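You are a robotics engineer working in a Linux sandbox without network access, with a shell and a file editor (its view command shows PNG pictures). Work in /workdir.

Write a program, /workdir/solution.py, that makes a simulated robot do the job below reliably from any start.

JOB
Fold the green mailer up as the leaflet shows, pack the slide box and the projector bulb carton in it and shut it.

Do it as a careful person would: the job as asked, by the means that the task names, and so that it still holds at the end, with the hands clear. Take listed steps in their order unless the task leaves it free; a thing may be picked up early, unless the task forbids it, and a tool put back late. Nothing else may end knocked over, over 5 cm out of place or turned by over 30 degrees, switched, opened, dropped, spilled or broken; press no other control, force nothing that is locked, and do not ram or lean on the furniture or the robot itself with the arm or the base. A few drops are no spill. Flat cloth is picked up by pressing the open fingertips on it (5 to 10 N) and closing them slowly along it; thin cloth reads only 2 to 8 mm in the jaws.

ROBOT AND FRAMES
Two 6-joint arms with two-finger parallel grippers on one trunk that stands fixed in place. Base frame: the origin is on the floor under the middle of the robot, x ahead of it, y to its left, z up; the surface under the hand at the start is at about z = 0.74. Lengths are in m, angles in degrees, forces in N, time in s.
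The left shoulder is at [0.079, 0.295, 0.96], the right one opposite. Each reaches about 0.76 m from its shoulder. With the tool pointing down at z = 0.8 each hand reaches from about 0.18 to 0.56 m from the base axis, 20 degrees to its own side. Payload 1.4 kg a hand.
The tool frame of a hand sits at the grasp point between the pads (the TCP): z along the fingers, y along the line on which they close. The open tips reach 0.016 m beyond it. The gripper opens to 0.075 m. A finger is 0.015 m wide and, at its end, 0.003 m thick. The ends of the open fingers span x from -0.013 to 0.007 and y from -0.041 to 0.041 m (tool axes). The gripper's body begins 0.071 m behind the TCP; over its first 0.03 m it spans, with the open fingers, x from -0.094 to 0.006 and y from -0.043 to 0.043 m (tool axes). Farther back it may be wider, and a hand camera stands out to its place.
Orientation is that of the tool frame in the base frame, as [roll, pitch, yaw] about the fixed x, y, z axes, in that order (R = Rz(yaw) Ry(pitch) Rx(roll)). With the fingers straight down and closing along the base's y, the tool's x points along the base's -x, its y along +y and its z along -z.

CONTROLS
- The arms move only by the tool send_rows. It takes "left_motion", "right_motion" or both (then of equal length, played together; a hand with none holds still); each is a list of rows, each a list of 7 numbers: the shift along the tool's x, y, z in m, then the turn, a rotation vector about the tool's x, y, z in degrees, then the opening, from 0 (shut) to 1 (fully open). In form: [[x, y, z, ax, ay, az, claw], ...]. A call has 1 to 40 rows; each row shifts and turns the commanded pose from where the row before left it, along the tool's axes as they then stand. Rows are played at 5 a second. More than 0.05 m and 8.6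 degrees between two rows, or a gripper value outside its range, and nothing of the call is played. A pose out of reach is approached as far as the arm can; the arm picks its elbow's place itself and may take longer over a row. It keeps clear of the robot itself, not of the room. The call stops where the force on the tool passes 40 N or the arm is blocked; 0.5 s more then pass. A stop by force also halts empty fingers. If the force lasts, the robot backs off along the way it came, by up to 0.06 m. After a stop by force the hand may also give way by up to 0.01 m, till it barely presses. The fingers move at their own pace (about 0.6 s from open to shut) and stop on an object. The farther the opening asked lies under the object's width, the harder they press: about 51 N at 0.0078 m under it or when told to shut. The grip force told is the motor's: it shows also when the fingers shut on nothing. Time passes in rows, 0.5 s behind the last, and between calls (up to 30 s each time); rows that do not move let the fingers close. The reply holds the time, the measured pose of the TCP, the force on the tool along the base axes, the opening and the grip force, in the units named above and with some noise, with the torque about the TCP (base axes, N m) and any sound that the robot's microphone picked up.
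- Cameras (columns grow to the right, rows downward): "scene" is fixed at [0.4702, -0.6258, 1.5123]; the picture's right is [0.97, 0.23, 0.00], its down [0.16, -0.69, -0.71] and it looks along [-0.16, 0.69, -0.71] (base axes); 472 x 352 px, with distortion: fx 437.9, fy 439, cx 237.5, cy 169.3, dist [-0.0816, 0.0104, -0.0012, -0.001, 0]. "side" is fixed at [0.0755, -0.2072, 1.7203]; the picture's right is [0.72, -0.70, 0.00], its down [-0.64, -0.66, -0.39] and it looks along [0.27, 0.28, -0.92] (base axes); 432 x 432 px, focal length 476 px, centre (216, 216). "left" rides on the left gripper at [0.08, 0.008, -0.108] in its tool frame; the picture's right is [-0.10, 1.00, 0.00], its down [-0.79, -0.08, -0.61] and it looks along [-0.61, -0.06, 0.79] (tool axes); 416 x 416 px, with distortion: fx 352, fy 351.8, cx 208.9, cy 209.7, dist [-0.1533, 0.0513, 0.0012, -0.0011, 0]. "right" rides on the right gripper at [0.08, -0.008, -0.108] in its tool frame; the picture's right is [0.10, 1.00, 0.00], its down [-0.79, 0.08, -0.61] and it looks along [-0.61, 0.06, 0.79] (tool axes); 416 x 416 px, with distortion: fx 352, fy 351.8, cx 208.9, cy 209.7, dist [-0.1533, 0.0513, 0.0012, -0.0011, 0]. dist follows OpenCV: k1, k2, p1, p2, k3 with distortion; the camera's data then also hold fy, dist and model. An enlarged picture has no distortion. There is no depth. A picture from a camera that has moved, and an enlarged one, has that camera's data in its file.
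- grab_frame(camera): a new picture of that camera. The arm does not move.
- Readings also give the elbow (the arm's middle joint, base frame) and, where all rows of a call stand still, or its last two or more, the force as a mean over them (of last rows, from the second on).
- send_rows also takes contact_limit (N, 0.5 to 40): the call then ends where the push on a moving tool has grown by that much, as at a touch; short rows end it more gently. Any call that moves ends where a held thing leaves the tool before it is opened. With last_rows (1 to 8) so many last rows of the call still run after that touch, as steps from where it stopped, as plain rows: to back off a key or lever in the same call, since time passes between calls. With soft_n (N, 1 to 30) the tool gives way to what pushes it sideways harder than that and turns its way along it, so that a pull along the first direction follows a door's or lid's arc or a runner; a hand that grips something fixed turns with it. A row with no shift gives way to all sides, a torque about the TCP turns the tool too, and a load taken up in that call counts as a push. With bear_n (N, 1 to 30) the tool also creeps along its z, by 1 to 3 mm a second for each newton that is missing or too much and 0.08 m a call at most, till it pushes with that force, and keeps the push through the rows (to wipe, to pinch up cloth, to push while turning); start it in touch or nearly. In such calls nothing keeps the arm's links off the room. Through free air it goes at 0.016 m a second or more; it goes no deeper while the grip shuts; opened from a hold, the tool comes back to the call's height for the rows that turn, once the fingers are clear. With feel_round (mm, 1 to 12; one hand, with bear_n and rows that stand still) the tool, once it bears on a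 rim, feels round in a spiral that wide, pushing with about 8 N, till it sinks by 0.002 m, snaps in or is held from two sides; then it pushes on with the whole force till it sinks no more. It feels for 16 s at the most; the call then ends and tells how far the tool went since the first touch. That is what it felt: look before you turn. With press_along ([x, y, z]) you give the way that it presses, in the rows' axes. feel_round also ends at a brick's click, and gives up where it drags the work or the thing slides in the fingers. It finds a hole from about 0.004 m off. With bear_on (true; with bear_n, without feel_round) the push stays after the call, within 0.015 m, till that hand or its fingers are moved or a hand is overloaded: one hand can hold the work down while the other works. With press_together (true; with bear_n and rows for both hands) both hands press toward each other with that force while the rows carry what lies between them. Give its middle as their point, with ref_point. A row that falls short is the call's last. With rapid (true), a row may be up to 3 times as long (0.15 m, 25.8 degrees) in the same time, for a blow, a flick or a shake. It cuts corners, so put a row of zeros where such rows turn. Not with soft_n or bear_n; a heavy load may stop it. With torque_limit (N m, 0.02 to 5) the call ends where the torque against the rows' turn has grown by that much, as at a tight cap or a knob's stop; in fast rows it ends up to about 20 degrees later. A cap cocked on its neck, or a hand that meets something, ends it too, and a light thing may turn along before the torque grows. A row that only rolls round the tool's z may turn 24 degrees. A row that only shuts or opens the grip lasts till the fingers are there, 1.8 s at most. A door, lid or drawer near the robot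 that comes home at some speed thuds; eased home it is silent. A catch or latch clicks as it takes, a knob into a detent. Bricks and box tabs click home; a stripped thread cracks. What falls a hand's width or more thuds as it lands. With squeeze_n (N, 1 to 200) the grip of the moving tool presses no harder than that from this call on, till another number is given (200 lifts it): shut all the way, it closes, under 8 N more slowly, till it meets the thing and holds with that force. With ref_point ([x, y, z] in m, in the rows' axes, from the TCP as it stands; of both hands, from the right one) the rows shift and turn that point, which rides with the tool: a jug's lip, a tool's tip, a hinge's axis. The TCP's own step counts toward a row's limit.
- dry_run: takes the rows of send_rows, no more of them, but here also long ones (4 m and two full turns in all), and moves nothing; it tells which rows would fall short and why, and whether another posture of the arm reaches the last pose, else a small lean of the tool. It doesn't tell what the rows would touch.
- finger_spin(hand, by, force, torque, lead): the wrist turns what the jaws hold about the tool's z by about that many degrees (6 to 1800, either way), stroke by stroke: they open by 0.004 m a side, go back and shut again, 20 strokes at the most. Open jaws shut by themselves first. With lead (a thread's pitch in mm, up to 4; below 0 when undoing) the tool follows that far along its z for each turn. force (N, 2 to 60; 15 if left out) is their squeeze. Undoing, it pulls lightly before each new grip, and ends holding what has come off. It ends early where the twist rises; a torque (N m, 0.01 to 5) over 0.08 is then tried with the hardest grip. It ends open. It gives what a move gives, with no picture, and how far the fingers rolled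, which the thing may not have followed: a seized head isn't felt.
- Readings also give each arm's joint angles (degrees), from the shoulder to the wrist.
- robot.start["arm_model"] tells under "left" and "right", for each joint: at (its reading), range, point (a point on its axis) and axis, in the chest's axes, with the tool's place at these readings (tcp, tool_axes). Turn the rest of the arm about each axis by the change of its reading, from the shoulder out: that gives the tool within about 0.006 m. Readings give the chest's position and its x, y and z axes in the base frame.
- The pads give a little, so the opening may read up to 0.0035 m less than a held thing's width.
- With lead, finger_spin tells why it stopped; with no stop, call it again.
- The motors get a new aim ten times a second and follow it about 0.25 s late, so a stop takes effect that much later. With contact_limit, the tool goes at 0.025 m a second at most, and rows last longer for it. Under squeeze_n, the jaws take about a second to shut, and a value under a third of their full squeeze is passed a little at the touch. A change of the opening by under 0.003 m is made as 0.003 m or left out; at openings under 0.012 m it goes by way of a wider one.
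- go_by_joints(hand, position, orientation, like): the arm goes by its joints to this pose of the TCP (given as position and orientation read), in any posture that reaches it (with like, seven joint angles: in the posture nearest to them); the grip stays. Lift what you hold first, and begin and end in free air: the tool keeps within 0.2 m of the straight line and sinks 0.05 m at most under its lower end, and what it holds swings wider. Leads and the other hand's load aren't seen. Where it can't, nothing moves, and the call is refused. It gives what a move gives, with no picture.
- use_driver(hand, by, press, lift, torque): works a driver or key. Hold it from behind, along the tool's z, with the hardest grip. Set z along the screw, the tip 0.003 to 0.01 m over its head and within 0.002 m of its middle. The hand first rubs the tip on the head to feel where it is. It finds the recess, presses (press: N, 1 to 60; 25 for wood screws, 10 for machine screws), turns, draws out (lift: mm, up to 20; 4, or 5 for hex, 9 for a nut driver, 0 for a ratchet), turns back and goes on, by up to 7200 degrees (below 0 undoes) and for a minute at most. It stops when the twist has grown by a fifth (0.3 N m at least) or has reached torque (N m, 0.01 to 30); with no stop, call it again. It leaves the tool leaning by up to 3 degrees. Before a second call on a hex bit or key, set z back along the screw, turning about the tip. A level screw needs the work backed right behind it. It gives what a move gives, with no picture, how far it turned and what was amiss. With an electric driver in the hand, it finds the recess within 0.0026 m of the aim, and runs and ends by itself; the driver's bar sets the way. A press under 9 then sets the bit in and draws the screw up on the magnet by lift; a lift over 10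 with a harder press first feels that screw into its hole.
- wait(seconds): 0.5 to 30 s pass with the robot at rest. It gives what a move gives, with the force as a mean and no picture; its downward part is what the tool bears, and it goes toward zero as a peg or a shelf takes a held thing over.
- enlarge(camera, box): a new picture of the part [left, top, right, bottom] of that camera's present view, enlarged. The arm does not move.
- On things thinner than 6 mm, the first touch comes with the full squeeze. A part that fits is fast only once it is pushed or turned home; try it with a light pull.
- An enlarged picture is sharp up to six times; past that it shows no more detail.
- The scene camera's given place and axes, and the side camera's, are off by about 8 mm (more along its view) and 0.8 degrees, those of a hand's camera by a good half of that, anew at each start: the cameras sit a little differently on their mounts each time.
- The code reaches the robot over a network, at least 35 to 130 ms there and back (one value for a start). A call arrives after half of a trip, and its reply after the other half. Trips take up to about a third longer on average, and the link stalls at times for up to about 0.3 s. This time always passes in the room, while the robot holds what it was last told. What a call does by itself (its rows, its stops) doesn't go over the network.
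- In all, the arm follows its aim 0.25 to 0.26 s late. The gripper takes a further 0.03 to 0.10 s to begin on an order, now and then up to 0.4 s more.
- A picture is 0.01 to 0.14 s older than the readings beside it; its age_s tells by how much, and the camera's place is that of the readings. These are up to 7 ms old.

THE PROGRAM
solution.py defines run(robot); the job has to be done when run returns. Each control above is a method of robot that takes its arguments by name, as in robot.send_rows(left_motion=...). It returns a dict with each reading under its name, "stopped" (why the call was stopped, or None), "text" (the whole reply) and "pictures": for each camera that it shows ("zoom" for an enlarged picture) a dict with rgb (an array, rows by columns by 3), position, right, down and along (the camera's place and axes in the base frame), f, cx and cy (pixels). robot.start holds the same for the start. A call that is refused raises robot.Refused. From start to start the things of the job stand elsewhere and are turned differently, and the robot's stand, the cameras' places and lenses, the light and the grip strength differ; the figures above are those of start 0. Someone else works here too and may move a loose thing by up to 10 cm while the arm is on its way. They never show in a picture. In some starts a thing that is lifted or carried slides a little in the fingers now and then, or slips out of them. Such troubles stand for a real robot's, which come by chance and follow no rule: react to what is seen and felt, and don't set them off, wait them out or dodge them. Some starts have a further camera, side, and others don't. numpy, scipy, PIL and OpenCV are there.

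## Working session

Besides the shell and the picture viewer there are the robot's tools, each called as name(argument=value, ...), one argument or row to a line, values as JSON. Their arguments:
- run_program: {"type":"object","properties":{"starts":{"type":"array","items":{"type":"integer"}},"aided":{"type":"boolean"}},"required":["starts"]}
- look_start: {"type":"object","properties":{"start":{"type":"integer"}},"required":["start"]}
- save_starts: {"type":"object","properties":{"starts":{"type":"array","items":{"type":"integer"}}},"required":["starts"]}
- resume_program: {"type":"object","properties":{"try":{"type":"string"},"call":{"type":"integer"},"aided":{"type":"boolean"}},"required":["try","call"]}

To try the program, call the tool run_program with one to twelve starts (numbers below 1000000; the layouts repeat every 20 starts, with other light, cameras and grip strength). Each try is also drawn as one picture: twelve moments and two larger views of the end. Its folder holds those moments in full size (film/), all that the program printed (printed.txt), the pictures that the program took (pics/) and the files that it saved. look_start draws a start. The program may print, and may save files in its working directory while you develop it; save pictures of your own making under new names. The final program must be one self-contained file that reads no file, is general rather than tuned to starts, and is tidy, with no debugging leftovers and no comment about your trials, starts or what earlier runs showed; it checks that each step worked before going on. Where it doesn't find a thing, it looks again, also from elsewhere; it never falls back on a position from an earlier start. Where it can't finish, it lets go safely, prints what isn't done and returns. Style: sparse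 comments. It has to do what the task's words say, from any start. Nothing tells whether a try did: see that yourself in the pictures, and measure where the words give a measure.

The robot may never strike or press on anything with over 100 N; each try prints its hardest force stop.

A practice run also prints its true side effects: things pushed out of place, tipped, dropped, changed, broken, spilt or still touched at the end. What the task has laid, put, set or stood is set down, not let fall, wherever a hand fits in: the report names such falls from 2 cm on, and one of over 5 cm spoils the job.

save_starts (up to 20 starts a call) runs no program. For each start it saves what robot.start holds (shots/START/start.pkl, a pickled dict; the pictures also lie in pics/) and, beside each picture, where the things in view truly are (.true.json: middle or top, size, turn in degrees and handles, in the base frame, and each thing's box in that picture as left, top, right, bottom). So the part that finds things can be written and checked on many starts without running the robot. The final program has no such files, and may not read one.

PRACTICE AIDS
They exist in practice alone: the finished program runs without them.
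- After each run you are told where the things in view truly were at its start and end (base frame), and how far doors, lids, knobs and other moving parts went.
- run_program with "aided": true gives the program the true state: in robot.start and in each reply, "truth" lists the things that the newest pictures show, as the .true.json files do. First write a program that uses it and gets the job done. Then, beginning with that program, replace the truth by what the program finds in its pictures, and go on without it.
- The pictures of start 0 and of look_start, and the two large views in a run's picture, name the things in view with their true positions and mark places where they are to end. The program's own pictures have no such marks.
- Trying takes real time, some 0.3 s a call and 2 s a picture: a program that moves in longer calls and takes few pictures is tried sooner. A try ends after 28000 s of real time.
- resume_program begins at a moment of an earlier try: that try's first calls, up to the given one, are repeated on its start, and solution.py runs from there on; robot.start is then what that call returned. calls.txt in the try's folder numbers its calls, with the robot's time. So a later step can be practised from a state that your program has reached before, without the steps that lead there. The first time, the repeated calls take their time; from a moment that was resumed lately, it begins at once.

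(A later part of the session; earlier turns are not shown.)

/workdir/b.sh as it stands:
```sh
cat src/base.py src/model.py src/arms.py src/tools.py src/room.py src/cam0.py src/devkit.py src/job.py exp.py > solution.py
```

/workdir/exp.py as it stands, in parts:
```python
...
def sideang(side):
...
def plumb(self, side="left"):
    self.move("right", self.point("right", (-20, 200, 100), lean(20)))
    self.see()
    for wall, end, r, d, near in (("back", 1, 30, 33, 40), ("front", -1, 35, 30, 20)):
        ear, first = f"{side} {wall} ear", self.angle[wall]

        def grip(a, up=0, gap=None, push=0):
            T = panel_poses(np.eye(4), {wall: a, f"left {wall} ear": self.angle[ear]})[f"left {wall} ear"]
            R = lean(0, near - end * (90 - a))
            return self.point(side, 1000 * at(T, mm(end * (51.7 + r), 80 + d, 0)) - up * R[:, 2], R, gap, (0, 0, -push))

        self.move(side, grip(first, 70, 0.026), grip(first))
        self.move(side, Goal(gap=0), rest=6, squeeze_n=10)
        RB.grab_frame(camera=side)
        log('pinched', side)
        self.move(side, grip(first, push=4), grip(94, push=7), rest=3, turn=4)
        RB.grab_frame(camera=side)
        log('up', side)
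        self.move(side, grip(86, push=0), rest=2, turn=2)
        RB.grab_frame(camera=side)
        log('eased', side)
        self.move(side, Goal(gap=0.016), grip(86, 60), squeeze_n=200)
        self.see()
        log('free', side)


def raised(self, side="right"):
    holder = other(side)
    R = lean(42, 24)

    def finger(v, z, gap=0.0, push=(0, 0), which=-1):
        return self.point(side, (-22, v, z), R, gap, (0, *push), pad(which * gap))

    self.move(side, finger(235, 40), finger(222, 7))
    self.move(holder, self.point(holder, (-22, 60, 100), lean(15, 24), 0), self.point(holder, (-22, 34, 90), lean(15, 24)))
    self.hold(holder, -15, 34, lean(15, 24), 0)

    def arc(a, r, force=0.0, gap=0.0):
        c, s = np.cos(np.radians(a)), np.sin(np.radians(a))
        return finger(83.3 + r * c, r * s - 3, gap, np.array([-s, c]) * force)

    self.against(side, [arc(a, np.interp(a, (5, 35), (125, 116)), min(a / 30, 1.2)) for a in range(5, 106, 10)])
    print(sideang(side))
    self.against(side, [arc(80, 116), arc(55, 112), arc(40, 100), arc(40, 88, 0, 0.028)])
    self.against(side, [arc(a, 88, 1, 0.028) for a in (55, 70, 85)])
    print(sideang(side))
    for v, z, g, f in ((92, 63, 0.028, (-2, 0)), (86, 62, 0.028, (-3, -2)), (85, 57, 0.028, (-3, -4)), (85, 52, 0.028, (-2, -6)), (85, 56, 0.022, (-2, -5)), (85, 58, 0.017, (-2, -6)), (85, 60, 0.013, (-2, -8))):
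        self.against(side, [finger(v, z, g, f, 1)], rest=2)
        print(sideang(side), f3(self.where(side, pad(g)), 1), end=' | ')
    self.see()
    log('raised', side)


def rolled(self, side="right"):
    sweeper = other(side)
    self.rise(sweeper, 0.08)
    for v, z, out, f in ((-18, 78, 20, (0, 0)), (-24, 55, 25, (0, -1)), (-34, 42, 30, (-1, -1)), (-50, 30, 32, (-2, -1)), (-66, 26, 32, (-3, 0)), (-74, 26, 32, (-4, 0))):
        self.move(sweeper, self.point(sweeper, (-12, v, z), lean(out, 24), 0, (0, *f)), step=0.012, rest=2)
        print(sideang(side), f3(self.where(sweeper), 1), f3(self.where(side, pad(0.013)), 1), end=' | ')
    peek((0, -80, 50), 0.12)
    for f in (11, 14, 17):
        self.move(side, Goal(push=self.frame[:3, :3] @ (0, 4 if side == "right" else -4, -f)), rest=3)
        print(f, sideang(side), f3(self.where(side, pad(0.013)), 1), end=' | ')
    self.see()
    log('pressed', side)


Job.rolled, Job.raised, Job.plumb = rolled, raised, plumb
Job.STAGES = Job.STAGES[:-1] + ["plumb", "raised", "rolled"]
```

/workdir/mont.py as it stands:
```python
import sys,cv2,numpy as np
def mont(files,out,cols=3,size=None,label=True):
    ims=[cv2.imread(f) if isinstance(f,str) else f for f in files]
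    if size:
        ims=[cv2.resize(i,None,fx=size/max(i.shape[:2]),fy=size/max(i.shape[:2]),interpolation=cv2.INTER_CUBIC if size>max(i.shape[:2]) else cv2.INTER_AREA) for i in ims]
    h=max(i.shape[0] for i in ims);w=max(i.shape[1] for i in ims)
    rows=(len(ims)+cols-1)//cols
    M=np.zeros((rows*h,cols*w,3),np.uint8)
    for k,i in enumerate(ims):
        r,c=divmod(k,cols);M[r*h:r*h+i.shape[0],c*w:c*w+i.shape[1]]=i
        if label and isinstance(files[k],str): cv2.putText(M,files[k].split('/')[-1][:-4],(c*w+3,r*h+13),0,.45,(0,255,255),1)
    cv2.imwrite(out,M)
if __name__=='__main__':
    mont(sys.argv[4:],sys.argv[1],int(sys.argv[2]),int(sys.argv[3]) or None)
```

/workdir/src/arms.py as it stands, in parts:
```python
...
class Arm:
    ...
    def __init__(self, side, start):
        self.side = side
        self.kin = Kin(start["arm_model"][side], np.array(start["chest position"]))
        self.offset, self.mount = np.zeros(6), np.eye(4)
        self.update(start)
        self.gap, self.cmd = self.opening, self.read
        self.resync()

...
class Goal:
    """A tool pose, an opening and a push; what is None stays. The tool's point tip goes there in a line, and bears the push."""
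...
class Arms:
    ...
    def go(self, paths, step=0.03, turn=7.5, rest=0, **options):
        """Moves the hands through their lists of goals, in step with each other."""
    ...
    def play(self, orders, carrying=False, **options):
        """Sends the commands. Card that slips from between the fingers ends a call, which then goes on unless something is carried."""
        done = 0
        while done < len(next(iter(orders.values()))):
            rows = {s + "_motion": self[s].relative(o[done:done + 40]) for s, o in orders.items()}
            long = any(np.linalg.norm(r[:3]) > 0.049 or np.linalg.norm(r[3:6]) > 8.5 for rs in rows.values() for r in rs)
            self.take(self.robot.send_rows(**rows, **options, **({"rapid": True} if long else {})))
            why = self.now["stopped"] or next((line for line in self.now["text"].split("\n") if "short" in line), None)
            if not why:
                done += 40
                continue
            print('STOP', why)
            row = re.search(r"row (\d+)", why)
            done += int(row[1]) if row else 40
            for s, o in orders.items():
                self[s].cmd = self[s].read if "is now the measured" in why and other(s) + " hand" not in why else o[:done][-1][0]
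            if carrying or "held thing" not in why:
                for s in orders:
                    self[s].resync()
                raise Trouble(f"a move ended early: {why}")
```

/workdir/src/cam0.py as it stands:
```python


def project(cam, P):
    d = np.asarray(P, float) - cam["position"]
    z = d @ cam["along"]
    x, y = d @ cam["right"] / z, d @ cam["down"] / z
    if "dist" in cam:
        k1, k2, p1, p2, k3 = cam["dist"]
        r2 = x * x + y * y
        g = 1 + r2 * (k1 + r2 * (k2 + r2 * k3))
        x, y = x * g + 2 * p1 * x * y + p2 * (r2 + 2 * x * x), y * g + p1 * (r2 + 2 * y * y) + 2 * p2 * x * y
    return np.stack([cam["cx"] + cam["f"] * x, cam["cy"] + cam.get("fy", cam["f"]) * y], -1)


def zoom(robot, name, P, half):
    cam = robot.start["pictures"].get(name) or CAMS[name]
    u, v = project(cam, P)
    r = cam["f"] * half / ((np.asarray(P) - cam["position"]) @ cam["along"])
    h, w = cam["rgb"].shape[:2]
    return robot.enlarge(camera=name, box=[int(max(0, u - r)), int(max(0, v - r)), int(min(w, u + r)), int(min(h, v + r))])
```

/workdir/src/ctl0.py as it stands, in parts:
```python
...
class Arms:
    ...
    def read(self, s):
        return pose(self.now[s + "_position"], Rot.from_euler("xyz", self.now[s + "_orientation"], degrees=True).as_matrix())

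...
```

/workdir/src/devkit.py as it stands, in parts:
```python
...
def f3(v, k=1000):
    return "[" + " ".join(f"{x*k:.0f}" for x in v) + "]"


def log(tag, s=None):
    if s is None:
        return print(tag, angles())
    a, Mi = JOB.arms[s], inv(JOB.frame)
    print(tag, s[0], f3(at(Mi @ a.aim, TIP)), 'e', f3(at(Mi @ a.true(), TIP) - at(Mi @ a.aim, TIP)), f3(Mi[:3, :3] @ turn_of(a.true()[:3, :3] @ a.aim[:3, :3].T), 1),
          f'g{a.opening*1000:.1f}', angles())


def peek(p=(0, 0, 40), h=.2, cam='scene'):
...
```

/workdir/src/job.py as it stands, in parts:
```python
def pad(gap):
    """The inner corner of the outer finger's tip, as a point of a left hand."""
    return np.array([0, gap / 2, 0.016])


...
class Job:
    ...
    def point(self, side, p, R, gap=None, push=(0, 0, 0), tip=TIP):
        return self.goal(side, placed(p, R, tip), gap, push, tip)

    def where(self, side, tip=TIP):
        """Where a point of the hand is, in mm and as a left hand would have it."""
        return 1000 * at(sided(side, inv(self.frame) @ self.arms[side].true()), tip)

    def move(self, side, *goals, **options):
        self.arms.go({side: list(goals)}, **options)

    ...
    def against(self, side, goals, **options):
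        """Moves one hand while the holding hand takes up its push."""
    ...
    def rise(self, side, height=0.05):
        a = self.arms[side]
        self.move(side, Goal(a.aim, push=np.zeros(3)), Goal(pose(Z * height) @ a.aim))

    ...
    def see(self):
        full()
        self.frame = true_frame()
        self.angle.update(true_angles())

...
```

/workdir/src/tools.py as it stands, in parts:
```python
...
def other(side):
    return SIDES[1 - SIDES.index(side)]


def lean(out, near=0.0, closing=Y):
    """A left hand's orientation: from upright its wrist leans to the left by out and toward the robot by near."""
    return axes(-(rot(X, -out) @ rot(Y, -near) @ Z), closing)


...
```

resume_program(
  try="071_start18",
  call=240,
  aided=true,
)

```text
start 18: the program ran to its end; ended at 430 s after 55 calls; force stops 0; side effects: none; picture: runs/079_start18/film.png
truly, at the start (base frame, m): green mailer middle [0.336, -0.103, 0.741], turned -91.0 degrees; slide box middle [0.49, 0.253, 0.749], turned -8.0 degrees; green mailer inside top [0.34, -0.103, 0.743], turned -91.0 degrees; projector bulb carton middle [0.543, -0.367, 0.749], turned -74.0 degrees; pump strainer middle [0.375, 0.65, 0.904], turned -90.0 degrees; pump housing middle [0.384, 0.642, 0.869], turned -90.0 degrees; pump gasket middle [0.375, 0.65, 0.841], turned -90.0 degrees; scrap tray middle [0.45, 0.415, 0.754], turned -90.0 degrees; worn impeller middle [0.27, 0.46, 0.753], turned -90.0 degrees; pump motor middle [0.375, 0.65, 0.828], turned -90.0 degrees; knurled panel nut middle [0.26, -0.551, 0.755], turned -90.0 degrees; knurled panel nut middle [0.26, -0.609, 0.755], turned -90.0 degrees; cartridge fuse middle [0.321, -0.58, 0.761], turned -90.0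 degrees; cartridge fuse middle [0.369, -0.58, 0.761], turned -90.0 degrees; fuse parts board middle [0.35, -0.58, 0.752], turned -90.0 degrees; main plug middle [0.44, -0.58, 0.772], turned -90.0 degrees
truly, at the end (base frame, m): green mailer middle [0.41, 0.011, 0.741], turned -104.0 degrees; slide box middle [0.461, 0.286, 0.749], turned -1.0 degrees; green mailer inside top [0.414, 0.01, 0.743], turned -104.0 degrees; projector bulb carton middle [0.543, -0.367, 0.749], turned -74.0 degrees; green mailer right lid wing middle [0.462, -0.1, 0.853], turned to 0.1 degrees (shut 90.0, open 0.0); green mailer right wall top middle [0.378, -0.119, 0.786], turned to 40.2 degrees (shut 90.0, open 0.0); green mailer right inner wall middle [0.38, -0.114, 0.82], turned to 20.7 degrees (shut 90.0, open 0.0); green mailer right outer wall middle [0.384, -0.094, 0.762], turned to 39.2 degrees (shut 90.0, open 0.0); green mailer right front ear middle [0.361, -0.056, 0.775], turned to 97.1 degrees (shut 90.0, open 0.0); green mailer right back ear middle [0.426, -0.079, 0.777], turned to 79.2 degrees (shut 90.0, open 0.0); green mailer tuck flap middle [0.502, -0.011, 0.93], turned to 0.0 degrees (shut 90.0, open 0.0); green mailer lid middle [0.485, -0.007, 0.854], turned to -0.5 degrees (shut 90.0, open 0.0); green mailer back wall middle [0.467, -0.003, 0.773], turned to 77.4 degrees (shut 90.0, open 0.0); green mailer front wall middle [0.357, 0.024, 0.773], turned to 84.1 degrees (shut 90.0, open 0.0); green mailer left lid wing middle [0.508, 0.086, 0.853], turned to -1.0 degrees (shut 90.0, open 0.0); green mailer left back ear middle [0.464, 0.081, 0.777], turned to 88.5 degrees (shut 90.0, open 0.0)
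truly, parts that move: green mailer left front ear turns from 90 (shut) to 0 (open) degrees: 90.3 at the start, 90.3 to 90.3 on the way, 90.3 at the end; green mailer right inner wall turns from 90 (shut) to 0 (open) degrees: 19.1 at the start, 19.1 to 40 on the way, 20.7 at the end; green mailer front wall turns from 90 (shut) to 0 (open) degrees: 84.5 at the start, 84.1 to 84.5 on the way, 84.1 at the end; green mailer left back ear turns from 90 (shut) to 0 (open) degrees: 88.5 at the start, 88.5 to 88.5 on the way, 88.5 at the end; green mailer left outer wall turns from 90 (shut) to 0 (open) degrees: 0.6 at the start, 0 to 0.6 on the way, 0 at the end; green mailer right wall top turns from 90 (shut) to 0 (open) degrees: -0.2 at the start, -0.2 to 71.9 on the way, 40.2 at the end; green mailer left lid wing turns from 90 (shut) to 0 (open) degrees: -1.1 at the start, -1.1 to -1 on the way, -1 at the end; green mailer right lid wing turns from 90 (shut) to 0 (open) degrees: 0.1 at the start, 0.1 to 0.1 on the way, 0.1 at the end
87 9 35
81 2 21
92 11 33 [-17 90 68] | 92 19 39 [-17 85 66] | 92 37 40 [-16 81 62] | 91 55 40 [-15 81 57] | 91 64 36 [-17 79 59] | STOP stopped in row 2 (right hand): the held thing left the tool; the commanded pose is now the measured one
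84 71 29 [-18 81 62] | STOP stopped in row 3 (right hand): the held thing left the tool; the commanded pose is now the measured one
83 44 21['stopped in row 3 (right hand): the held thing left the tool; the commanded pose is now the measured one'] [-16 74 73] | raised r [-29 -92 63] e [6 11 13] [3 -2 1] g11.8 ba=78 fr=84 Lbaea=88 Lfrea=90 Rbaea=93 Rfrea=97 Rin=21 Rou=83 Rto=44 | [0.408, -0.016, 0.741] y-3 t0
== raised done at call 270, t=412
82 45 21 [26 -41 173] [-21 87 72] | 82 45 21 [30 -50 148] [-21 87 72] | 82 46 21 [33 -67 142] [-21 87 72] | 82 46 21 [33 -91 139] [-21 87 72] | 82 46 21 [35 -114 151] [-21 87 72] | 82 47 21 [34 -123 154] [-21 87 72] | 11 77 66 24 [-23 93 65] | 14 73 72 24 [-23 98 64] | 17 39 40 21 [-103 136 4] | pressed r [-7 -123 63] e [-66 -52 -57] [-13 14 -0] g11.8 ba=77 fr=84 Lbaea=88 Lliwi=-1 Rbaea=79 Rfrea=97 Rin=21 Rou=39 Rto=40 | [0.41, 0.011, 0.741] y-14 t0
== rolled done at call 295, t=430
```

```bash
cd /workdir && python3 - <<'E'
s=open('src/arms.py').read()
s=s.replace('''            for s, o in orders.items():
                self[s].cmd = self[s].read if "is now the measured" in why and other(s) + " hand" not in why else o[:done][-1][0]
''','''            for s in orders:
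                self[s].cmd, self[s].adrift = self[s].read, True
''').replace("self.gap, self.cmd = self.opening, self.read","self.gap, self.cmd, self.adrift = self.opening, self.read, False")
open('src/arms.py','w').write(s)
s=open('exp.py').read()
i=s.index('    for v, z, g, f in ((92, 63'); j=s.index('        self.against(side, [finger(v, z, g, f, 1)]')
s=s[:i]+'''    for v, z, g, f in ((92, 63, 0.028, (-2, 0)), (86, 62, 0.028, (-3, -2)), (85, 57, 0.028, (-3, -4)), (85, 52, 0.028, (-2, -6)), (106, 62, 0.028, (0, 0)), (108, 64, 0.013, (0, 0)),
                       (96, 64, 0.013, (-1, 0)), (86, 63, 0.013, (-2, -1)), (85, 60, 0.013, (-2, -8))):
'''+s[j:]
open('exp.py','w').write(s)
E
sh b.sh
```

```text
(no output)
```

resume_program(
  try="071_start18",
  call=240,
  aided=true,
)

```text
start 18: the program ran to its end; ended at 433 s after 58 calls; force stops 0; side effects: ml box is still touched; ml box right side is still touched; ml box right inner is still touched; ml box does not stay where it was left; picture: runs/080_start18/film.png
truly, at the start (base frame, m): green mailer middle [0.336, -0.103, 0.741], turned -91.0 degrees; slide box middle [0.49, 0.253, 0.749], turned -8.0 degrees; green mailer inside top [0.34, -0.103, 0.743], turned -91.0 degrees; projector bulb carton middle [0.543, -0.367, 0.749], turned -74.0 degrees; pump strainer middle [0.375, 0.65, 0.904], turned -90.0 degrees; pump housing middle [0.384, 0.642, 0.869], turned -90.0 degrees; pump gasket middle [0.375, 0.65, 0.841], turned -90.0 degrees; scrap tray middle [0.45, 0.415, 0.754], turned -90.0 degrees; worn impeller middle [0.27, 0.46, 0.753], turned -90.0 degrees; pump motor middle [0.375, 0.65, 0.828], turned -90.0 degrees; knurled panel nut middle [0.26, -0.551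, 0.755], turned -90.0 degrees; knurled panel nut middle [0.26, -0.609, 0.755], turned -90.0 degrees; cartridge fuse middle [0.321, -0.58, 0.761], turned -90.0 degrees; cartridge fuse middle [0.369, -0.58, 0.761], turned -90.0 degrees; fuse parts board middle [0.35, -0.58, 0.752], turned -90.0 degrees; main plug middle [0.44, -0.58, 0.772], turned -90.0 degrees
truly, at the end (base frame, m): green mailer middle [0.402, -0.028, 0.742], turned -93.0 degrees; slide box middle [0.461, 0.286, 0.749], turned -1.0 degrees; green mailer inside top [0.406, -0.029, 0.743], turned -93.0 degrees; projector bulb carton middle [0.543, -0.367, 0.749], turned -74.0 degrees; green mailer right wall top middle [0.398, -0.111, 0.81], turned to 32.0 degrees (shut 90.0, open 0.0); green mailer right inner wall middle [0.399, -0.092, 0.786], turned to 114.2 degrees (shut 90.0, open 0.0); green mailer right front ear middle [0.366, -0.106, 0.775], turned to 91.0 degrees (shut 90.0, open 0.0); green mailer right outer wall middle [0.398, -0.112, 0.774], turned to 88.6 degrees (shut 90.0, open 0.0); green mailer front wall middle [0.347, -0.026, 0.774], turned to 84.1 degrees (shut 90.0, open 0.0); green mailer right back ear middle [0.433, -0.11, 0.776], turned to 89.1 degrees (shut 90.0, open 0.0); green mailer back wall middle [0.46, -0.031, 0.774], turned to 79.4 degrees (shut 90.0, open 0.0); green mailer right lid wing middle [0.471, -0.128, 0.854], turned to 0.1 degrees (shut 90.0, open 0.0); green mailer left front ear middle [0.374, 0.053, 0.775], turned to 90.3 degrees (shut 90.0, open 0.0); green mailer left back ear middle [0.441, 0.05, 0.776], turned to 88.5 degrees (shut 90.0, open 0.0); green mailer lid middle [0.475, -0.032, 0.854], turned to -0.8 degrees (shut 90.0, open 0.0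); green mailer left outer wall middle [0.408, 0.087, 0.742], turned to 0.5 degrees (shut 90.0, open 0.0)
truly, parts that move: green mailer left front ear turns from 90 (shut) to 0 (open) degrees: 90.3 at the start, 90.3 to 90.3 on the way, 90.3 at the end; green mailer right inner wall turns from 90 (shut) to 0 (open) degrees: 19.1 at the start, 19.1 to 114.2 on the way, 114.2 at the end; green mailer front wall turns from 90 (shut) to 0 (open) degrees: 84.5 at the start, 84.1 to 84.5 on the way, 84.1 at the end; green mailer left back ear turns from 90 (shut) to 0 (open) degrees: 88.5 at the start, 88.5 to 88.5 on the way, 88.5 at the end; green mailer left outer wall turns from 90 (shut) to 0 (open) degrees: 0.6 at the start, 0.5 to 0.6 on the way, 0.5 at the end; green mailer right wall top turns from 90 (shut) to 0 (open) degrees: -0.2 at the start, -0.2 to 55.3 on the way, 32 at the end; green mailer left lid wing turns from 90 (shut) to 0 (open) degrees: -1.1 at the start, -1.1 to -1 on the way, -1 at the end; green mailer right lid wing turns from 90 (shut) to 0 (open) degrees: 0.1 at the start, 0.1 to 0.1 on the way, 0.1 at the end
87 9 35
81 2 21
92 11 32 [-16 89 69] | 92 16 38 [-16 85 67] | 92 32 40 [-15 82 63] | 91 55 40 [-14 80 57] | 80 33 25 [-15 104 67] | 72 37 26 [-18 104 70] | 82 36 26 [-19 89 71] | 91 36 25 [-20 78 70] | 90 46 27 [-18 78 68] | raised r [-24 -80 63] e [4 7 8] [1 -1 1] g13.3 ba=80 fr=84 Lbaea=88 Lfrea=90 Rbaea=93 Rfrea=97 Rin=27 Rou=90 Rto=46 | [0.402, -0.028, 0.741] y-3 t0
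== raised done at call 273, t=414
90 46 28 [-13 -11 77] [-18 78 68] | 90 54 44 [-13 -10 49] [-18 79 68] | 90 55 59 [-13 -17 31] [-18 79 68] | 90 51 81 [-14 -29 15] [-18 79 68] | 90 38 106 [-15 -40 8] [-17 79 67] | 89 33 113 [-15 -42 7] [-18 80 67] | 11 89 32 113 [-17 80 68] | 14 89 32 114 [-17 81 67] | 17 89 32 114 [-17 81 67] | pressed r [-24 -80 63] e [5 4 7] [1 -1 0] g12.4 ba=79 fr=84 Lbaea=88 Lfrea=90 li=-1 Rbaea=89 Rfrea=91 Rin=114 Rou=89 Rto=32 | [0.402, -0.028, 0.742] y-3 t0
== rolled done at call 298, t=432
```

```bash
cd /workdir && d=runs/080_start18/pics; python3 mont.py v/a.png 3 420 $(ls $d/*zoom.png | tail -2) $(ls $d/*_side.png | tail -1) $(ls $d/*_left.png | tail -1) $(ls $d/*_right.png | tail -2)
```

```text
(no output)
```

View /workdir/v/a.png

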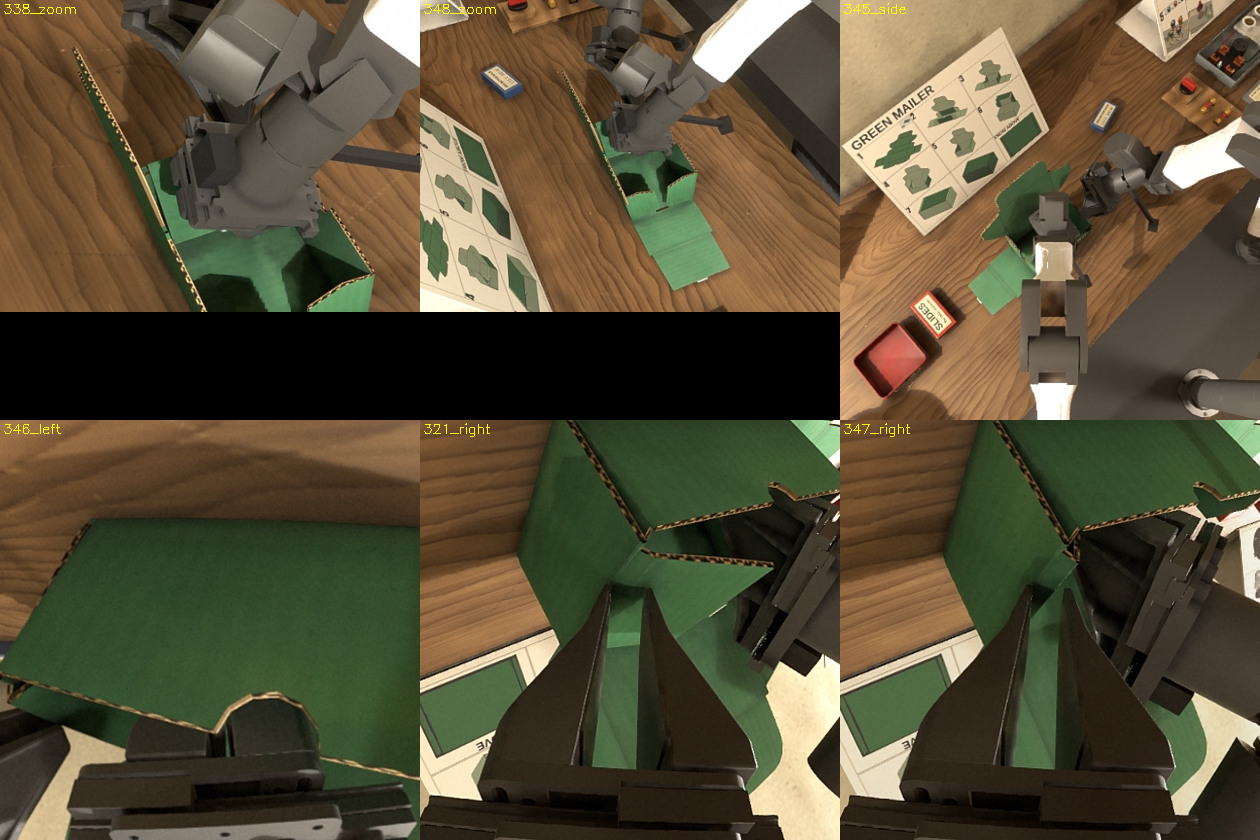

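```bash
cd /workdir && python3 - <<'E'
s=open('exp.py').read()
i=s.index('    for v, z, g, f in ((92, 63'); j=s.index('    self.see()\n    log(\'raised\'')
s=s[:i]+'''    for v, z, g, f in ((92, 61, 0.028, (-2, 0)), (86, 59, 0.028, (-3, -2)), (85, 55, 0.028, (-3, -4)), (85, 51, 0.028, (-2, -7))):
        self.against(side, [finger(v, z, g, f, 1)], rest=2)
        print(sideang(side), f3(self.where(side, pad(g)), 1), end=' | ')
    self.move(side, Goal(gap=0.013), rest=3)
    print(sideang(side), f3(self.where(side, pad(0.013)), 1), end=' | ')
    self.against(side, [finger(85, 59, 0.013, (-2, -8), 1)], rest=2)
    print(sideang(side), f3(self.where(side, pad(0.013)), 1), end=' | ')
'''+s[j:]
s=s.replace('self.rise(sweeper, 0.08)','self.rise(sweeper, 0.09)').replace('((-18, 78, 20, (0, 0)), (-24, 55,','((-24, 95, 20, (0, 0)), (-26, 55,')
open('exp.py','w').write(s)
E
sh b.sh
```

```text
(no output)
```

resume_program(
  try="071_start18",
  call=240,
  aided=true,
)

```text
start 18: the program ran to its end; ended at 429 s after 52 calls; force stops 0; side effects: ml box right side is still touched; ml box right inner is still touched; picture: runs/081_start18/film.png
truly, at the start (base frame, m): green mailer middle [0.336, -0.103, 0.741], turned -91.0 degrees; slide box middle [0.49, 0.253, 0.749], turned -8.0 degrees; green mailer inside top [0.34, -0.103, 0.743], turned -91.0 degrees; projector bulb carton middle [0.543, -0.367, 0.749], turned -74.0 degrees; pump strainer middle [0.375, 0.65, 0.904], turned -90.0 degrees; pump housing middle [0.384, 0.642, 0.869], turned -90.0 degrees; pump gasket middle [0.375, 0.65, 0.841], turned -90.0 degrees; scrap tray middle [0.45, 0.415, 0.754], turned -90.0 degrees; worn impeller middle [0.27, 0.46, 0.753],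 turned -90.0 degrees; pump motor middle [0.375, 0.65, 0.828], turned -90.0 degrees; knurled panel nut middle [0.26, -0.551, 0.755], turned -90.0 degrees; knurled panel nut middle [0.26, -0.609, 0.755], turned -90.0 degrees; cartridge fuse middle [0.321, -0.58, 0.761], turned -90.0 degrees; cartridge fuse middle [0.369, -0.58, 0.761], turned -90.0 degrees; fuse parts board middle [0.35, -0.58, 0.752], turned -90.0 degrees; main plug middle [0.44, -0.58, 0.772], turned -90.0 degrees
truly, at the end (base frame, m): green mailer middle [0.385, -0.034, 0.77], turned -79.0 degrees; slide box middle [0.461, 0.286, 0.749], turned -1.0 degrees; projector bulb carton middle [0.543, -0.367, 0.749], turned -74.0 degrees; green mailer right inner wall middle [0.4, -0.113, 0.778], turned to 94.6 degrees (shut 90.0, open 0.0); green mailer right front ear middle [0.37, -0.125, 0.774], turned to 89.3 degrees (shut 90.0, open 0.0); green mailer right outer wall middle [0.402, -0.122, 0.772], turned to 89.2 degrees (shut 90.0, open 0.0); green mailer right wall top middle [0.403, -0.131, 0.804], turned to 76.4 degrees (shut 90.0, open 0.0); green mailer front wall middle [0.333, -0.055, 0.8], turned to 84.0 degrees (shut 90.0, open 0.0); green mailer back wall middle [0.443, -0.034, 0.8], turned to 80.8 degrees (shut 90.0, open 0.0); green mailer right lid wing middle [0.479, -0.147, 0.843], turned to 0.1 degrees (shut 90.0, open 0.0); green mailer lid middle [0.462, -0.059, 0.877], turned to -1.5 degrees (shut 90.0, open 0.0); green mailer left front ear middle [0.341, 0.022, 0.829], turned to 90.3 degrees (shut 90.0, open 0.0); green mailer left back ear middle [0.406, 0.035, 0.83], turned to 88.5 degrees (shut 90.0, open 0.0); green mailer left outer wall middle [0.364, 0.073, 0.81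], turned to -0.3 degrees (shut 90.0, open 0.0); green mailer left lid wing middle [0.445, 0.03, 0.909], turned to -0.9 degrees (shut 90.0, open 0.0); green mailer tuck flap middle [0.481, -0.082, 0.949], turned to 0.1 degrees (shut 90.0, open 0.0)
truly, parts that move: green mailer left front ear turns from 90 (shut) to 0 (open) degrees: 90.3 at the start, 90.3 to 90.3 on the way, 90.3 at the end; green mailer right inner wall turns from 90 (shut) to 0 (open) degrees: 19.1 at the start, 19.1 to 94.6 on the way, 94.6 at the end; green mailer front wall turns from 90 (shut) to 0 (open) degrees: 84.5 at the start, 84 to 84.5 on the way, 84 at the end; green mailer left back ear turns from 90 (shut) to 0 (open) degrees: 88.5 at the start, 88.5 to 88.5 on the way, 88.5 at the end; green mailer left outer wall turns from 90 (shut) to 0 (open) degrees: 0.6 at the start, -0.3 to 0.6 on the way, -0.3 at the end; green mailer right wall top turns from 90 (shut) to 0 (open) degrees: -0.2 at the start, -0.2 to 79.5 on the way, 76.4 at the end; green mailer left lid wing turns from 90 (shut) to 0 (open) degrees: -1.1 at the start, -1.1 to -0.9 on the way, -0.9 at the end; green mailer right lid wing turns from 90 (shut) to 0 (open) degrees: 0.1 at the start, 0.1 to 0.1 on the way, 0.1 at the end
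87 9 35
81 2 21
92 12 34 [-16 90 67] | 92 22 38 [-16 85 65] | 92 41 38 [-16 81 61] | 91 68 38 [-15 82 54] | 89 79 63 [-18 77 56] | 88 79 63 [-17 81 57] | raised r [-24 -80 62] e [6 4 -2] [0 -1 -1] g15.9 ba=80 fr=84 Lbaea=88 Lfrea=90 Rbaea=89 Rfrea=91 Rin=63 Rou=88 Rto=79 | [0.402, -0.028, 0.741] y-3 t0
== raised done at call 267, t=410
88 79 69 [-13 -24 96] [-18 83 57] | 88 79 69 [-16 -21 51] [-18 83 57] | 88 79 69 [-15 -35 41] [-19 82 57] | 89 80 76 [-16 -53 32] [-19 83 57] | STOP stopped in row 4 (right hand): the held thing left the tool; the commanded pose is now the measured one
89 79 91['stopped in row 4 (right hand): the held thing left the tool; the commanded pose is now the measured one'] [-14 -71 33] [-22 98 47] | 89 78 92 [-14 -79 33] [-20 101 46] | 11 89 78 92 [-20 101 46] | 14 89 77 93 [-19 101 46] | 17 89 77 94 [-18 101 46] | pressed r [-25 -69 62] e [0 -16 -13] [-3 2 -4] g11.4 ba=81 fr=84 Lbaea=88 Lfrea=90 li=-2 Rbaea=89 Rfrea=89 Rin=94 Rou=89 Rto=77 | [0.385, -0.034, 0.77] y11 t20
== rolled done at call 292, t=429
```

```bash
cd /workdir && python3 - <<'E'
s=open('exp.py').read()
s=s.replace('''    self.against(side, [finger(85, 59, 0.013, (-2, -8), 1)], rest=2)
''','''    g = self.arms[side].opening + 0.0035
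    self.move(side, Goal(gap=g), rest=1)
    self.against(side, [finger(85, 58, g, (-2, -6), 1)], rest=2)
''')
i=s.index('def rolled(')
s=s[:i]+'''def rolled(self, side="right"):
    sweeper = other(side)
    tip = pad(self.arms[side].gap)
    self.rise(sweeper, 0.09)
    for v, z, out, f, b in ((-24, 95, 20, (0, 0), 2), (-26, 50, 25, (0, -1), 2), (-45, 25, 30, (-1, -1), 2), (-62, 16, 30, (-3, 0), 3), (-68, 14, 30, (-5, 0), 4), (-72, 14, 30, (-7, 0), 5), (-74, 14, 30, (-9, 0), 6)):
        self.arms.go({sweeper: self.point(sweeper, (-12, v, z), lean(out, 24), 0, (0, *f)), side: self.point(side, (-22, 85, 58), lean(42, 24), None, (0, -b, -6), tip)}, step=0.012, rest=2)
        print(sideang(side), f3(self.where(sweeper), 1), f3(self.where(side, tip), 1), end=' | ')
    peek((0, -80, 50), 0.12)
    for f in (9, 12, 15):
        self.move(side, self.point(side, (-22, 85, 57), lean(42, 24), None, (0, -6, -f), tip), rest=3)
        print(f, sideang(side), f3(self.where(side, tip), 1), end=' | ')
    self.see()
    log('pressed', side)


Job.rolled, Job.raised, Job.plumb = rolled, raised, plumb
Job.STAGES = Job.STAGES[:-1] + ["plumb", "raised", "rolled"]
'''
open('exp.py','w').write(s)
E
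sh b.sh
```

```text
(no output)
```

resume_program(
  try="071_start18",
  call=240,
  aided=true,
)

```text
start 18: the program ran to its end; ended at 431 s after 55 calls; force stops 0; side effects: ml box right side is still touched; ml box right roll is still touched; ml box right inner is still touched; picture: runs/082_start18/film.png
truly, at the start (base frame, m): green mailer middle [0.336, -0.103, 0.741], turned -91.0 degrees; slide box middle [0.49, 0.253, 0.749], turned -8.0 degrees; green mailer inside top [0.34, -0.103, 0.743], turned -91.0 degrees; projector bulb carton middle [0.543, -0.367, 0.749], turned -74.0 degrees; pump strainer middle [0.375, 0.65, 0.904], turned -90.0 degrees; pump housing middle [0.384, 0.642, 0.869], turned -90.0 degrees; pump gasket middle [0.375, 0.65, 0.841], turned -90.0 degrees; scrap tray middle [0.45, 0.415, 0.754], turned -90.0 degrees; worn impeller middle [0.27, 0.46, 0.753], turned -90.0 degrees; pump motor middle [0.375, 0.65, 0.828], turned -90.0 degrees; knurled panel nut middle [0.26, -0.551, 0.755], turned -90.0 degrees; knurled panel nut middle [0.26, -0.609, 0.755], turned -90.0 degrees; cartridge fuse middle [0.321, -0.58, 0.761], turned -90.0 degrees; cartridge fuse middle [0.369, -0.58, 0.761], turned -90.0 degrees; fuse parts board middle [0.35, -0.58, 0.752], turned -90.0 degrees; main plug middle [0.44, -0.58, 0.772], turned -90.0 degrees
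truly, at the end (base frame, m): green mailer middle [0.399, -0.04, 0.742], turned -95.0 degrees; slide box middle [0.461, 0.286, 0.749], turned -1.0 degrees; green mailer inside top [0.403, -0.04, 0.743], turned -95.0 degrees; projector bulb carton middle [0.543, -0.367, 0.749], turned -74.0 degrees; green mailer right inner wall middle [0.392, -0.117, 0.777], turned to 112.8 degrees (shut 90.0, open 0.0); green mailer right outer wall middle [0.392, -0.123, 0.774], turned to 90.1 degrees (shut 90.0, open 0.0); green mailer right front ear middle [0.36, -0.117, 0.775], turned to 89.6 degrees (shut 90.0, open 0.0); green mailer right wall top middle [0.392, -0.12, 0.808], turned to 67.1 degrees (shut 90.0, open 0.0); green mailer right back ear middle [0.426, -0.123, 0.776], turned to 89.6 degrees (shut 90.0, open 0.0); green mailer front wall middle [0.344, -0.035, 0.773], turned to 84.0 degrees (shut 90.0, open 0.0); green mailer back wall middle [0.456, -0.045, 0.774], turned to 80.7 degrees (shut 90.0, open 0.0); green mailer right lid wing middle [0.461, -0.141, 0.855], turned to 0.1 degrees (shut 90.0, open 0.0); green mailer lid middle [0.47, -0.046, 0.855], turned to -0.8 degrees (shut 90.0, open 0.0); green mailer left front ear middle [0.374, 0.042, 0.775], turned to 90.3 degrees (shut 90.0, open 0.0); green mailer left back ear middle [0.44, 0.037, 0.776], turned to 88.5 degrees (shut 90.0, open 0.0); green mailer left outer wall middle [0.409, 0.076, 0.742], turned to 0.0 degrees (shut 90.0, open 0.0)
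truly, parts that move: green mailer left front ear turns from 90 (shut) to 0 (open) degrees: 90.3 at the start, 90.3 to 90.3 on the way, 90.3 at the end; green mailer right inner wall turns from 90 (shut) to 0 (open) degrees: 19.1 at the start, 19.1 to 113.1 on the way, 112.8 at the end; green mailer front wall turns from 90 (shut) to 0 (open) degrees: 84.5 at the start, 84 to 84.5 on the way, 84 at the end; green mailer left back ear turns from 90 (shut) to 0 (open) degrees: 88.5 at the start, 88.5 to 88.5 on the way, 88.5 at the end; green mailer left outer wall turns from 90 (shut) to 0 (open) degrees: 0.6 at the start, 0 to 0.6 on the way, 0 at the end; green mailer right wall top turns from 90 (shut) to 0 (open) degrees: -0.2 at the start, -0.2 to 78.9 on the way, 67.1 at the end; green mailer left lid wing turns from 90 (shut) to 0 (open) degrees: -1.1 at the start, -1.1 to -1 on the way, -1 at the end; green mailer right lid wing turns from 90 (shut) to 0 (open) degrees: 0.1 at the start, 0.1 to 0.1 on the way, 0.1 at the end
87 9 35
81 2 21
92 12 34 [-16 89 67] | 93 26 38 [-16 84 64] | 93 41 38 [-16 81 61] | 91 69 38 [-15 82 54] | 89 79 63 [-19 78 56] | 88 69 69 [-20 80 56] | raised r [-25 -77 63] e [3 2 -4] [-0 -0 -1] g19.0 ba=80 fr=84 Lbaea=88 Lfrea=90 Rbaea=89 Rfrea=91 Rin=69 Rou=88 Rto=69 | [0.402, -0.028, 0.741] y-3 t0
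== raised done at call 268, t=411
88 70 68 [-12 -24 97] [-22 83 54] | 88 70 68 [-16 -22 46] [-22 83 54] | 88 70 78 [-17 -45 25] [-23 84 54] | 89 72 98 [-14 -70 22] [-27 86 52] | 90 71 103 [-15 -76 22] [-27 87 53] | 90 69 110 [-16 -81 22] [-27 88 53] | 90 67 112 [-16 -84 23] [-27 89 53] | 9 90 67 113 [-27 89 52] | 12 90 67 113 [-26 89 52] | 15 90 67 113 [-25 88 52] | pressed r [-20 -66 62] e [-3 -3 -5] [-1 1 -1] g19.4 ba=81 fr=84 Lbaea=88 Lfrea=90 li=-1 Rbaea=90 Rfrea=90 Rin=113 Rou=90 Rto=67 | [0.399, -0.04, 0.742] y-5 t0
== rolled done at call 295, t=431
```

```bash
cd /workdir && cat >> exp.py <<'E'


def seat(self, side="right"):
    sweeper = other(side)
    self.arms.go({sweeper: self.point(sweeper, (-12, -72, 20), lean(30, 24), 0, (0, -4, 0)), side: self.point(side, (-20, 85, 62), lean(42, 24), None, (0, -3, -1), pad(0.019))}, rest=2)
    print(sideang(side), f3(self.where(side, pad(-0.019)), 1), end=' | ')
    self.move(side, Goal(gap=0.0121), rest=3)
    tip = pad(-self.arms[side].opening)
    print(self.arms[side].opening, sideang(side), f3(self.where(side, tip), 1), end=' | ')
    RB.grab_frame(camera=side)
    for f, L in ((6, 42), (10, 36), (14, 30), (18, 25), (22, 20), (26, 15)):
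        self.move(side, self.point(side, (-20, 78, 68), lean(L, 24), None, (0, -3, -f), tip), rest=3)
        print(f, sideang(side), f3(self.where(side, tip), 1), end=' | ')
        RB.grab_frame(camera=side)
    self.see()
    log('pressed', side)


Job.seat = seat
Job.STAGES += ["seat"]
E
sh b.sh
```

```text
(no output)
```

resume_program(
  try="082_start18",
  call=295,
  aided=true,
)

```text
start 18: the program ran to its end; ended at 448 s after 28 calls; force stops 0; side effects: ml box right side is still touched; ml box right inner is still touched; ml box front is still touched; ml box lid is still touched; ml box does not stay where it was left; picture: runs/083_start18/film.png
truly, at the start (base frame, m): green mailer middle [0.336, -0.103, 0.741], turned -91.0 degrees; slide box middle [0.49, 0.253, 0.749], turned -8.0 degrees; green mailer inside top [0.34, -0.103, 0.743], turned -91.0 degrees; projector bulb carton middle [0.543, -0.367, 0.749], turned -74.0 degrees; pump strainer middle [0.375, 0.65, 0.904], turned -90.0 degrees; pump housing middle [0.384, 0.642, 0.869], turned -90.0 degrees; pump gasket middle [0.375, 0.65, 0.841], turned -90.0 degrees; scrap tray middle [0.45, 0.415, 0.754], turned -90.0 degrees; worn impeller middle [0.27, 0.46, 0.753], turned -90.0 degrees; pump motor middle [0.375, 0.65, 0.828], turned -90.0 degrees; knurled panel nut middle [0.26, -0.551, 0.755], turned -90.0 degrees; knurled panel nut middle [0.26, -0.609, 0.755], turned -90.0 degrees; cartridge fuse middle [0.321, -0.58, 0.761], turned -90.0 degrees; cartridge fuse middle [0.369, -0.58, 0.761], turned -90.0 degrees; fuse parts board middle [0.35, -0.58, 0.752], turned -90.0 degrees; main plug middle [0.44, -0.58, 0.772], turned -90.0 degrees
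truly, at the end (base frame, m): green mailer middle [0.368, -0.075, 0.748], turned -98.0 degrees; slide box middle [0.461, 0.286, 0.749], turned -1.0 degrees; green mailer inside top [0.372, -0.076, 0.749], turned -98.0 degrees; projector bulb carton middle [0.543, -0.367, 0.749], turned -74.0 degrees; green mailer right front ear middle [0.322, -0.152, 0.776], turned to 89.7 degrees (shut 90.0, open 0.0); green mailer right inner wall middle [0.356, -0.154, 0.779], turned to 115.7 degrees (shut 90.0, open 0.0); green mailer right outer wall middle [0.355, -0.16, 0.775], turned to 90.2 degrees (shut 90.0, open 0.0); green mailer right back ear middle [0.39, -0.162, 0.777], turned to 89.7 degrees (shut 90.0, open 0.0); green mailer right wall top middle [0.355, -0.159, 0.809], turned to 64.0 degrees (shut 90.0, open 0.0); green mailer back wall middle [0.424, -0.086, 0.781], turned to 79.8 degrees (shut 90.0, open 0.0); green mailer front wall middle [0.311, -0.069, 0.779], turned to 79.7 degrees (shut 90.0, open 0.0); green mailer lid middle [0.442, -0.095, 0.86], turned to -6.3 degrees (shut 90.0, open 0.0); green mailer right lid wing middle [0.428, -0.189, 0.853], turned to 0.1 degrees (shut 90.0, open 0.0); green mailer left back ear middle [0.414, -0.004, 0.789], turned to 88.5 degrees (shut 90.0, open 0.0); green mailer left front ear middle [0.345, 0.006, 0.788], turned to 90.3 degrees (shut 90.0, open 0.0); green mailer left outer wall middle [0.385, 0.039, 0.756], turned to -0.8 degrees (shut 90.0, open 0.0)
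truly, parts that move: green mailer left front ear turns from 90 (shut) to 0 (open) degrees: 90.3 at the start, 90.3 to 90.3 on the way, 90.3 at the end; green mailer right inner wall turns from 90 (shut) to 0 (open) degrees: 19.1 at the start, 19.1 to 115.7 on the way, 115.7 at the end; green mailer front wall turns from 90 (shut) to 0 (open) degrees: 84.5 at the start, 79.7 to 84.5 on the way, 79.7 at the end; green mailer left back ear turns from 90 (shut) to 0 (open) degrees: 88.5 at the start, 88.5 to 88.5 on the way, 88.5 at the end; green mailer left outer wall turns from 90 (shut) to 0 (open) degrees: 0.6 at the start, -1.1 to 0.9 on the way, -0.8 at the end; green mailer right wall top turns from 90 (shut) to 0 (open) degrees: -0.2 at the start, -0.2 to 78.9 on the way, 64 at the end; green mailer left lid wing turns from 90 (shut) to 0 (open) degrees: -1.1 at the start, -1.1 to -1 on the way, -1 at the end; green mailer right lid wing turns from 90 (shut) to 0 (open) degrees: 0.1 at the start, 0.1 to 0.1 on the way, 0.1 at the end
90 67 113 [-31 71 67] | 0.0131 90 66 114 [-29 79 62] | 6 90 69 111 [-25 81 61] | STOP stopped in row 4 (right hand): the held thing left the tool; the commanded pose is now the measured one
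10 89 65 106['stopped in row 4 (right hand): the held thing left the tool; the commanded pose is now the measured one'] [-26 91 52] | 14 90 67 112 [-46 90 44] | 18 90 66 112 [-58 94 39] | 22 90 65 115 [-69 101 30] | 26 90 64 116 [-75 103 27] | pressed r [10 -46 67] e [-54 -28 -41] [-6 11 1] g11.1 ba=80 fr=80 Lbaea=88 Lfrea=90 Lou=-1 li=-6 Rbaea=90 Rfrea=90 Rin=116 Rou=90 Rto=64 | [0.369, -0.075, 0.748] y-8 t4
== seat done at call 323, t=448
```

```bash
cd /workdir && python3 mont.py v/a.png 3 420 $(ls runs/081_start18/pics/*_right.png | head -1) $(ls runs/082_start18/pics/*_right.png | tail -2)  $(ls runs/083_start18/pics/*_right.png | head -3)
```

```text
(no output)
```

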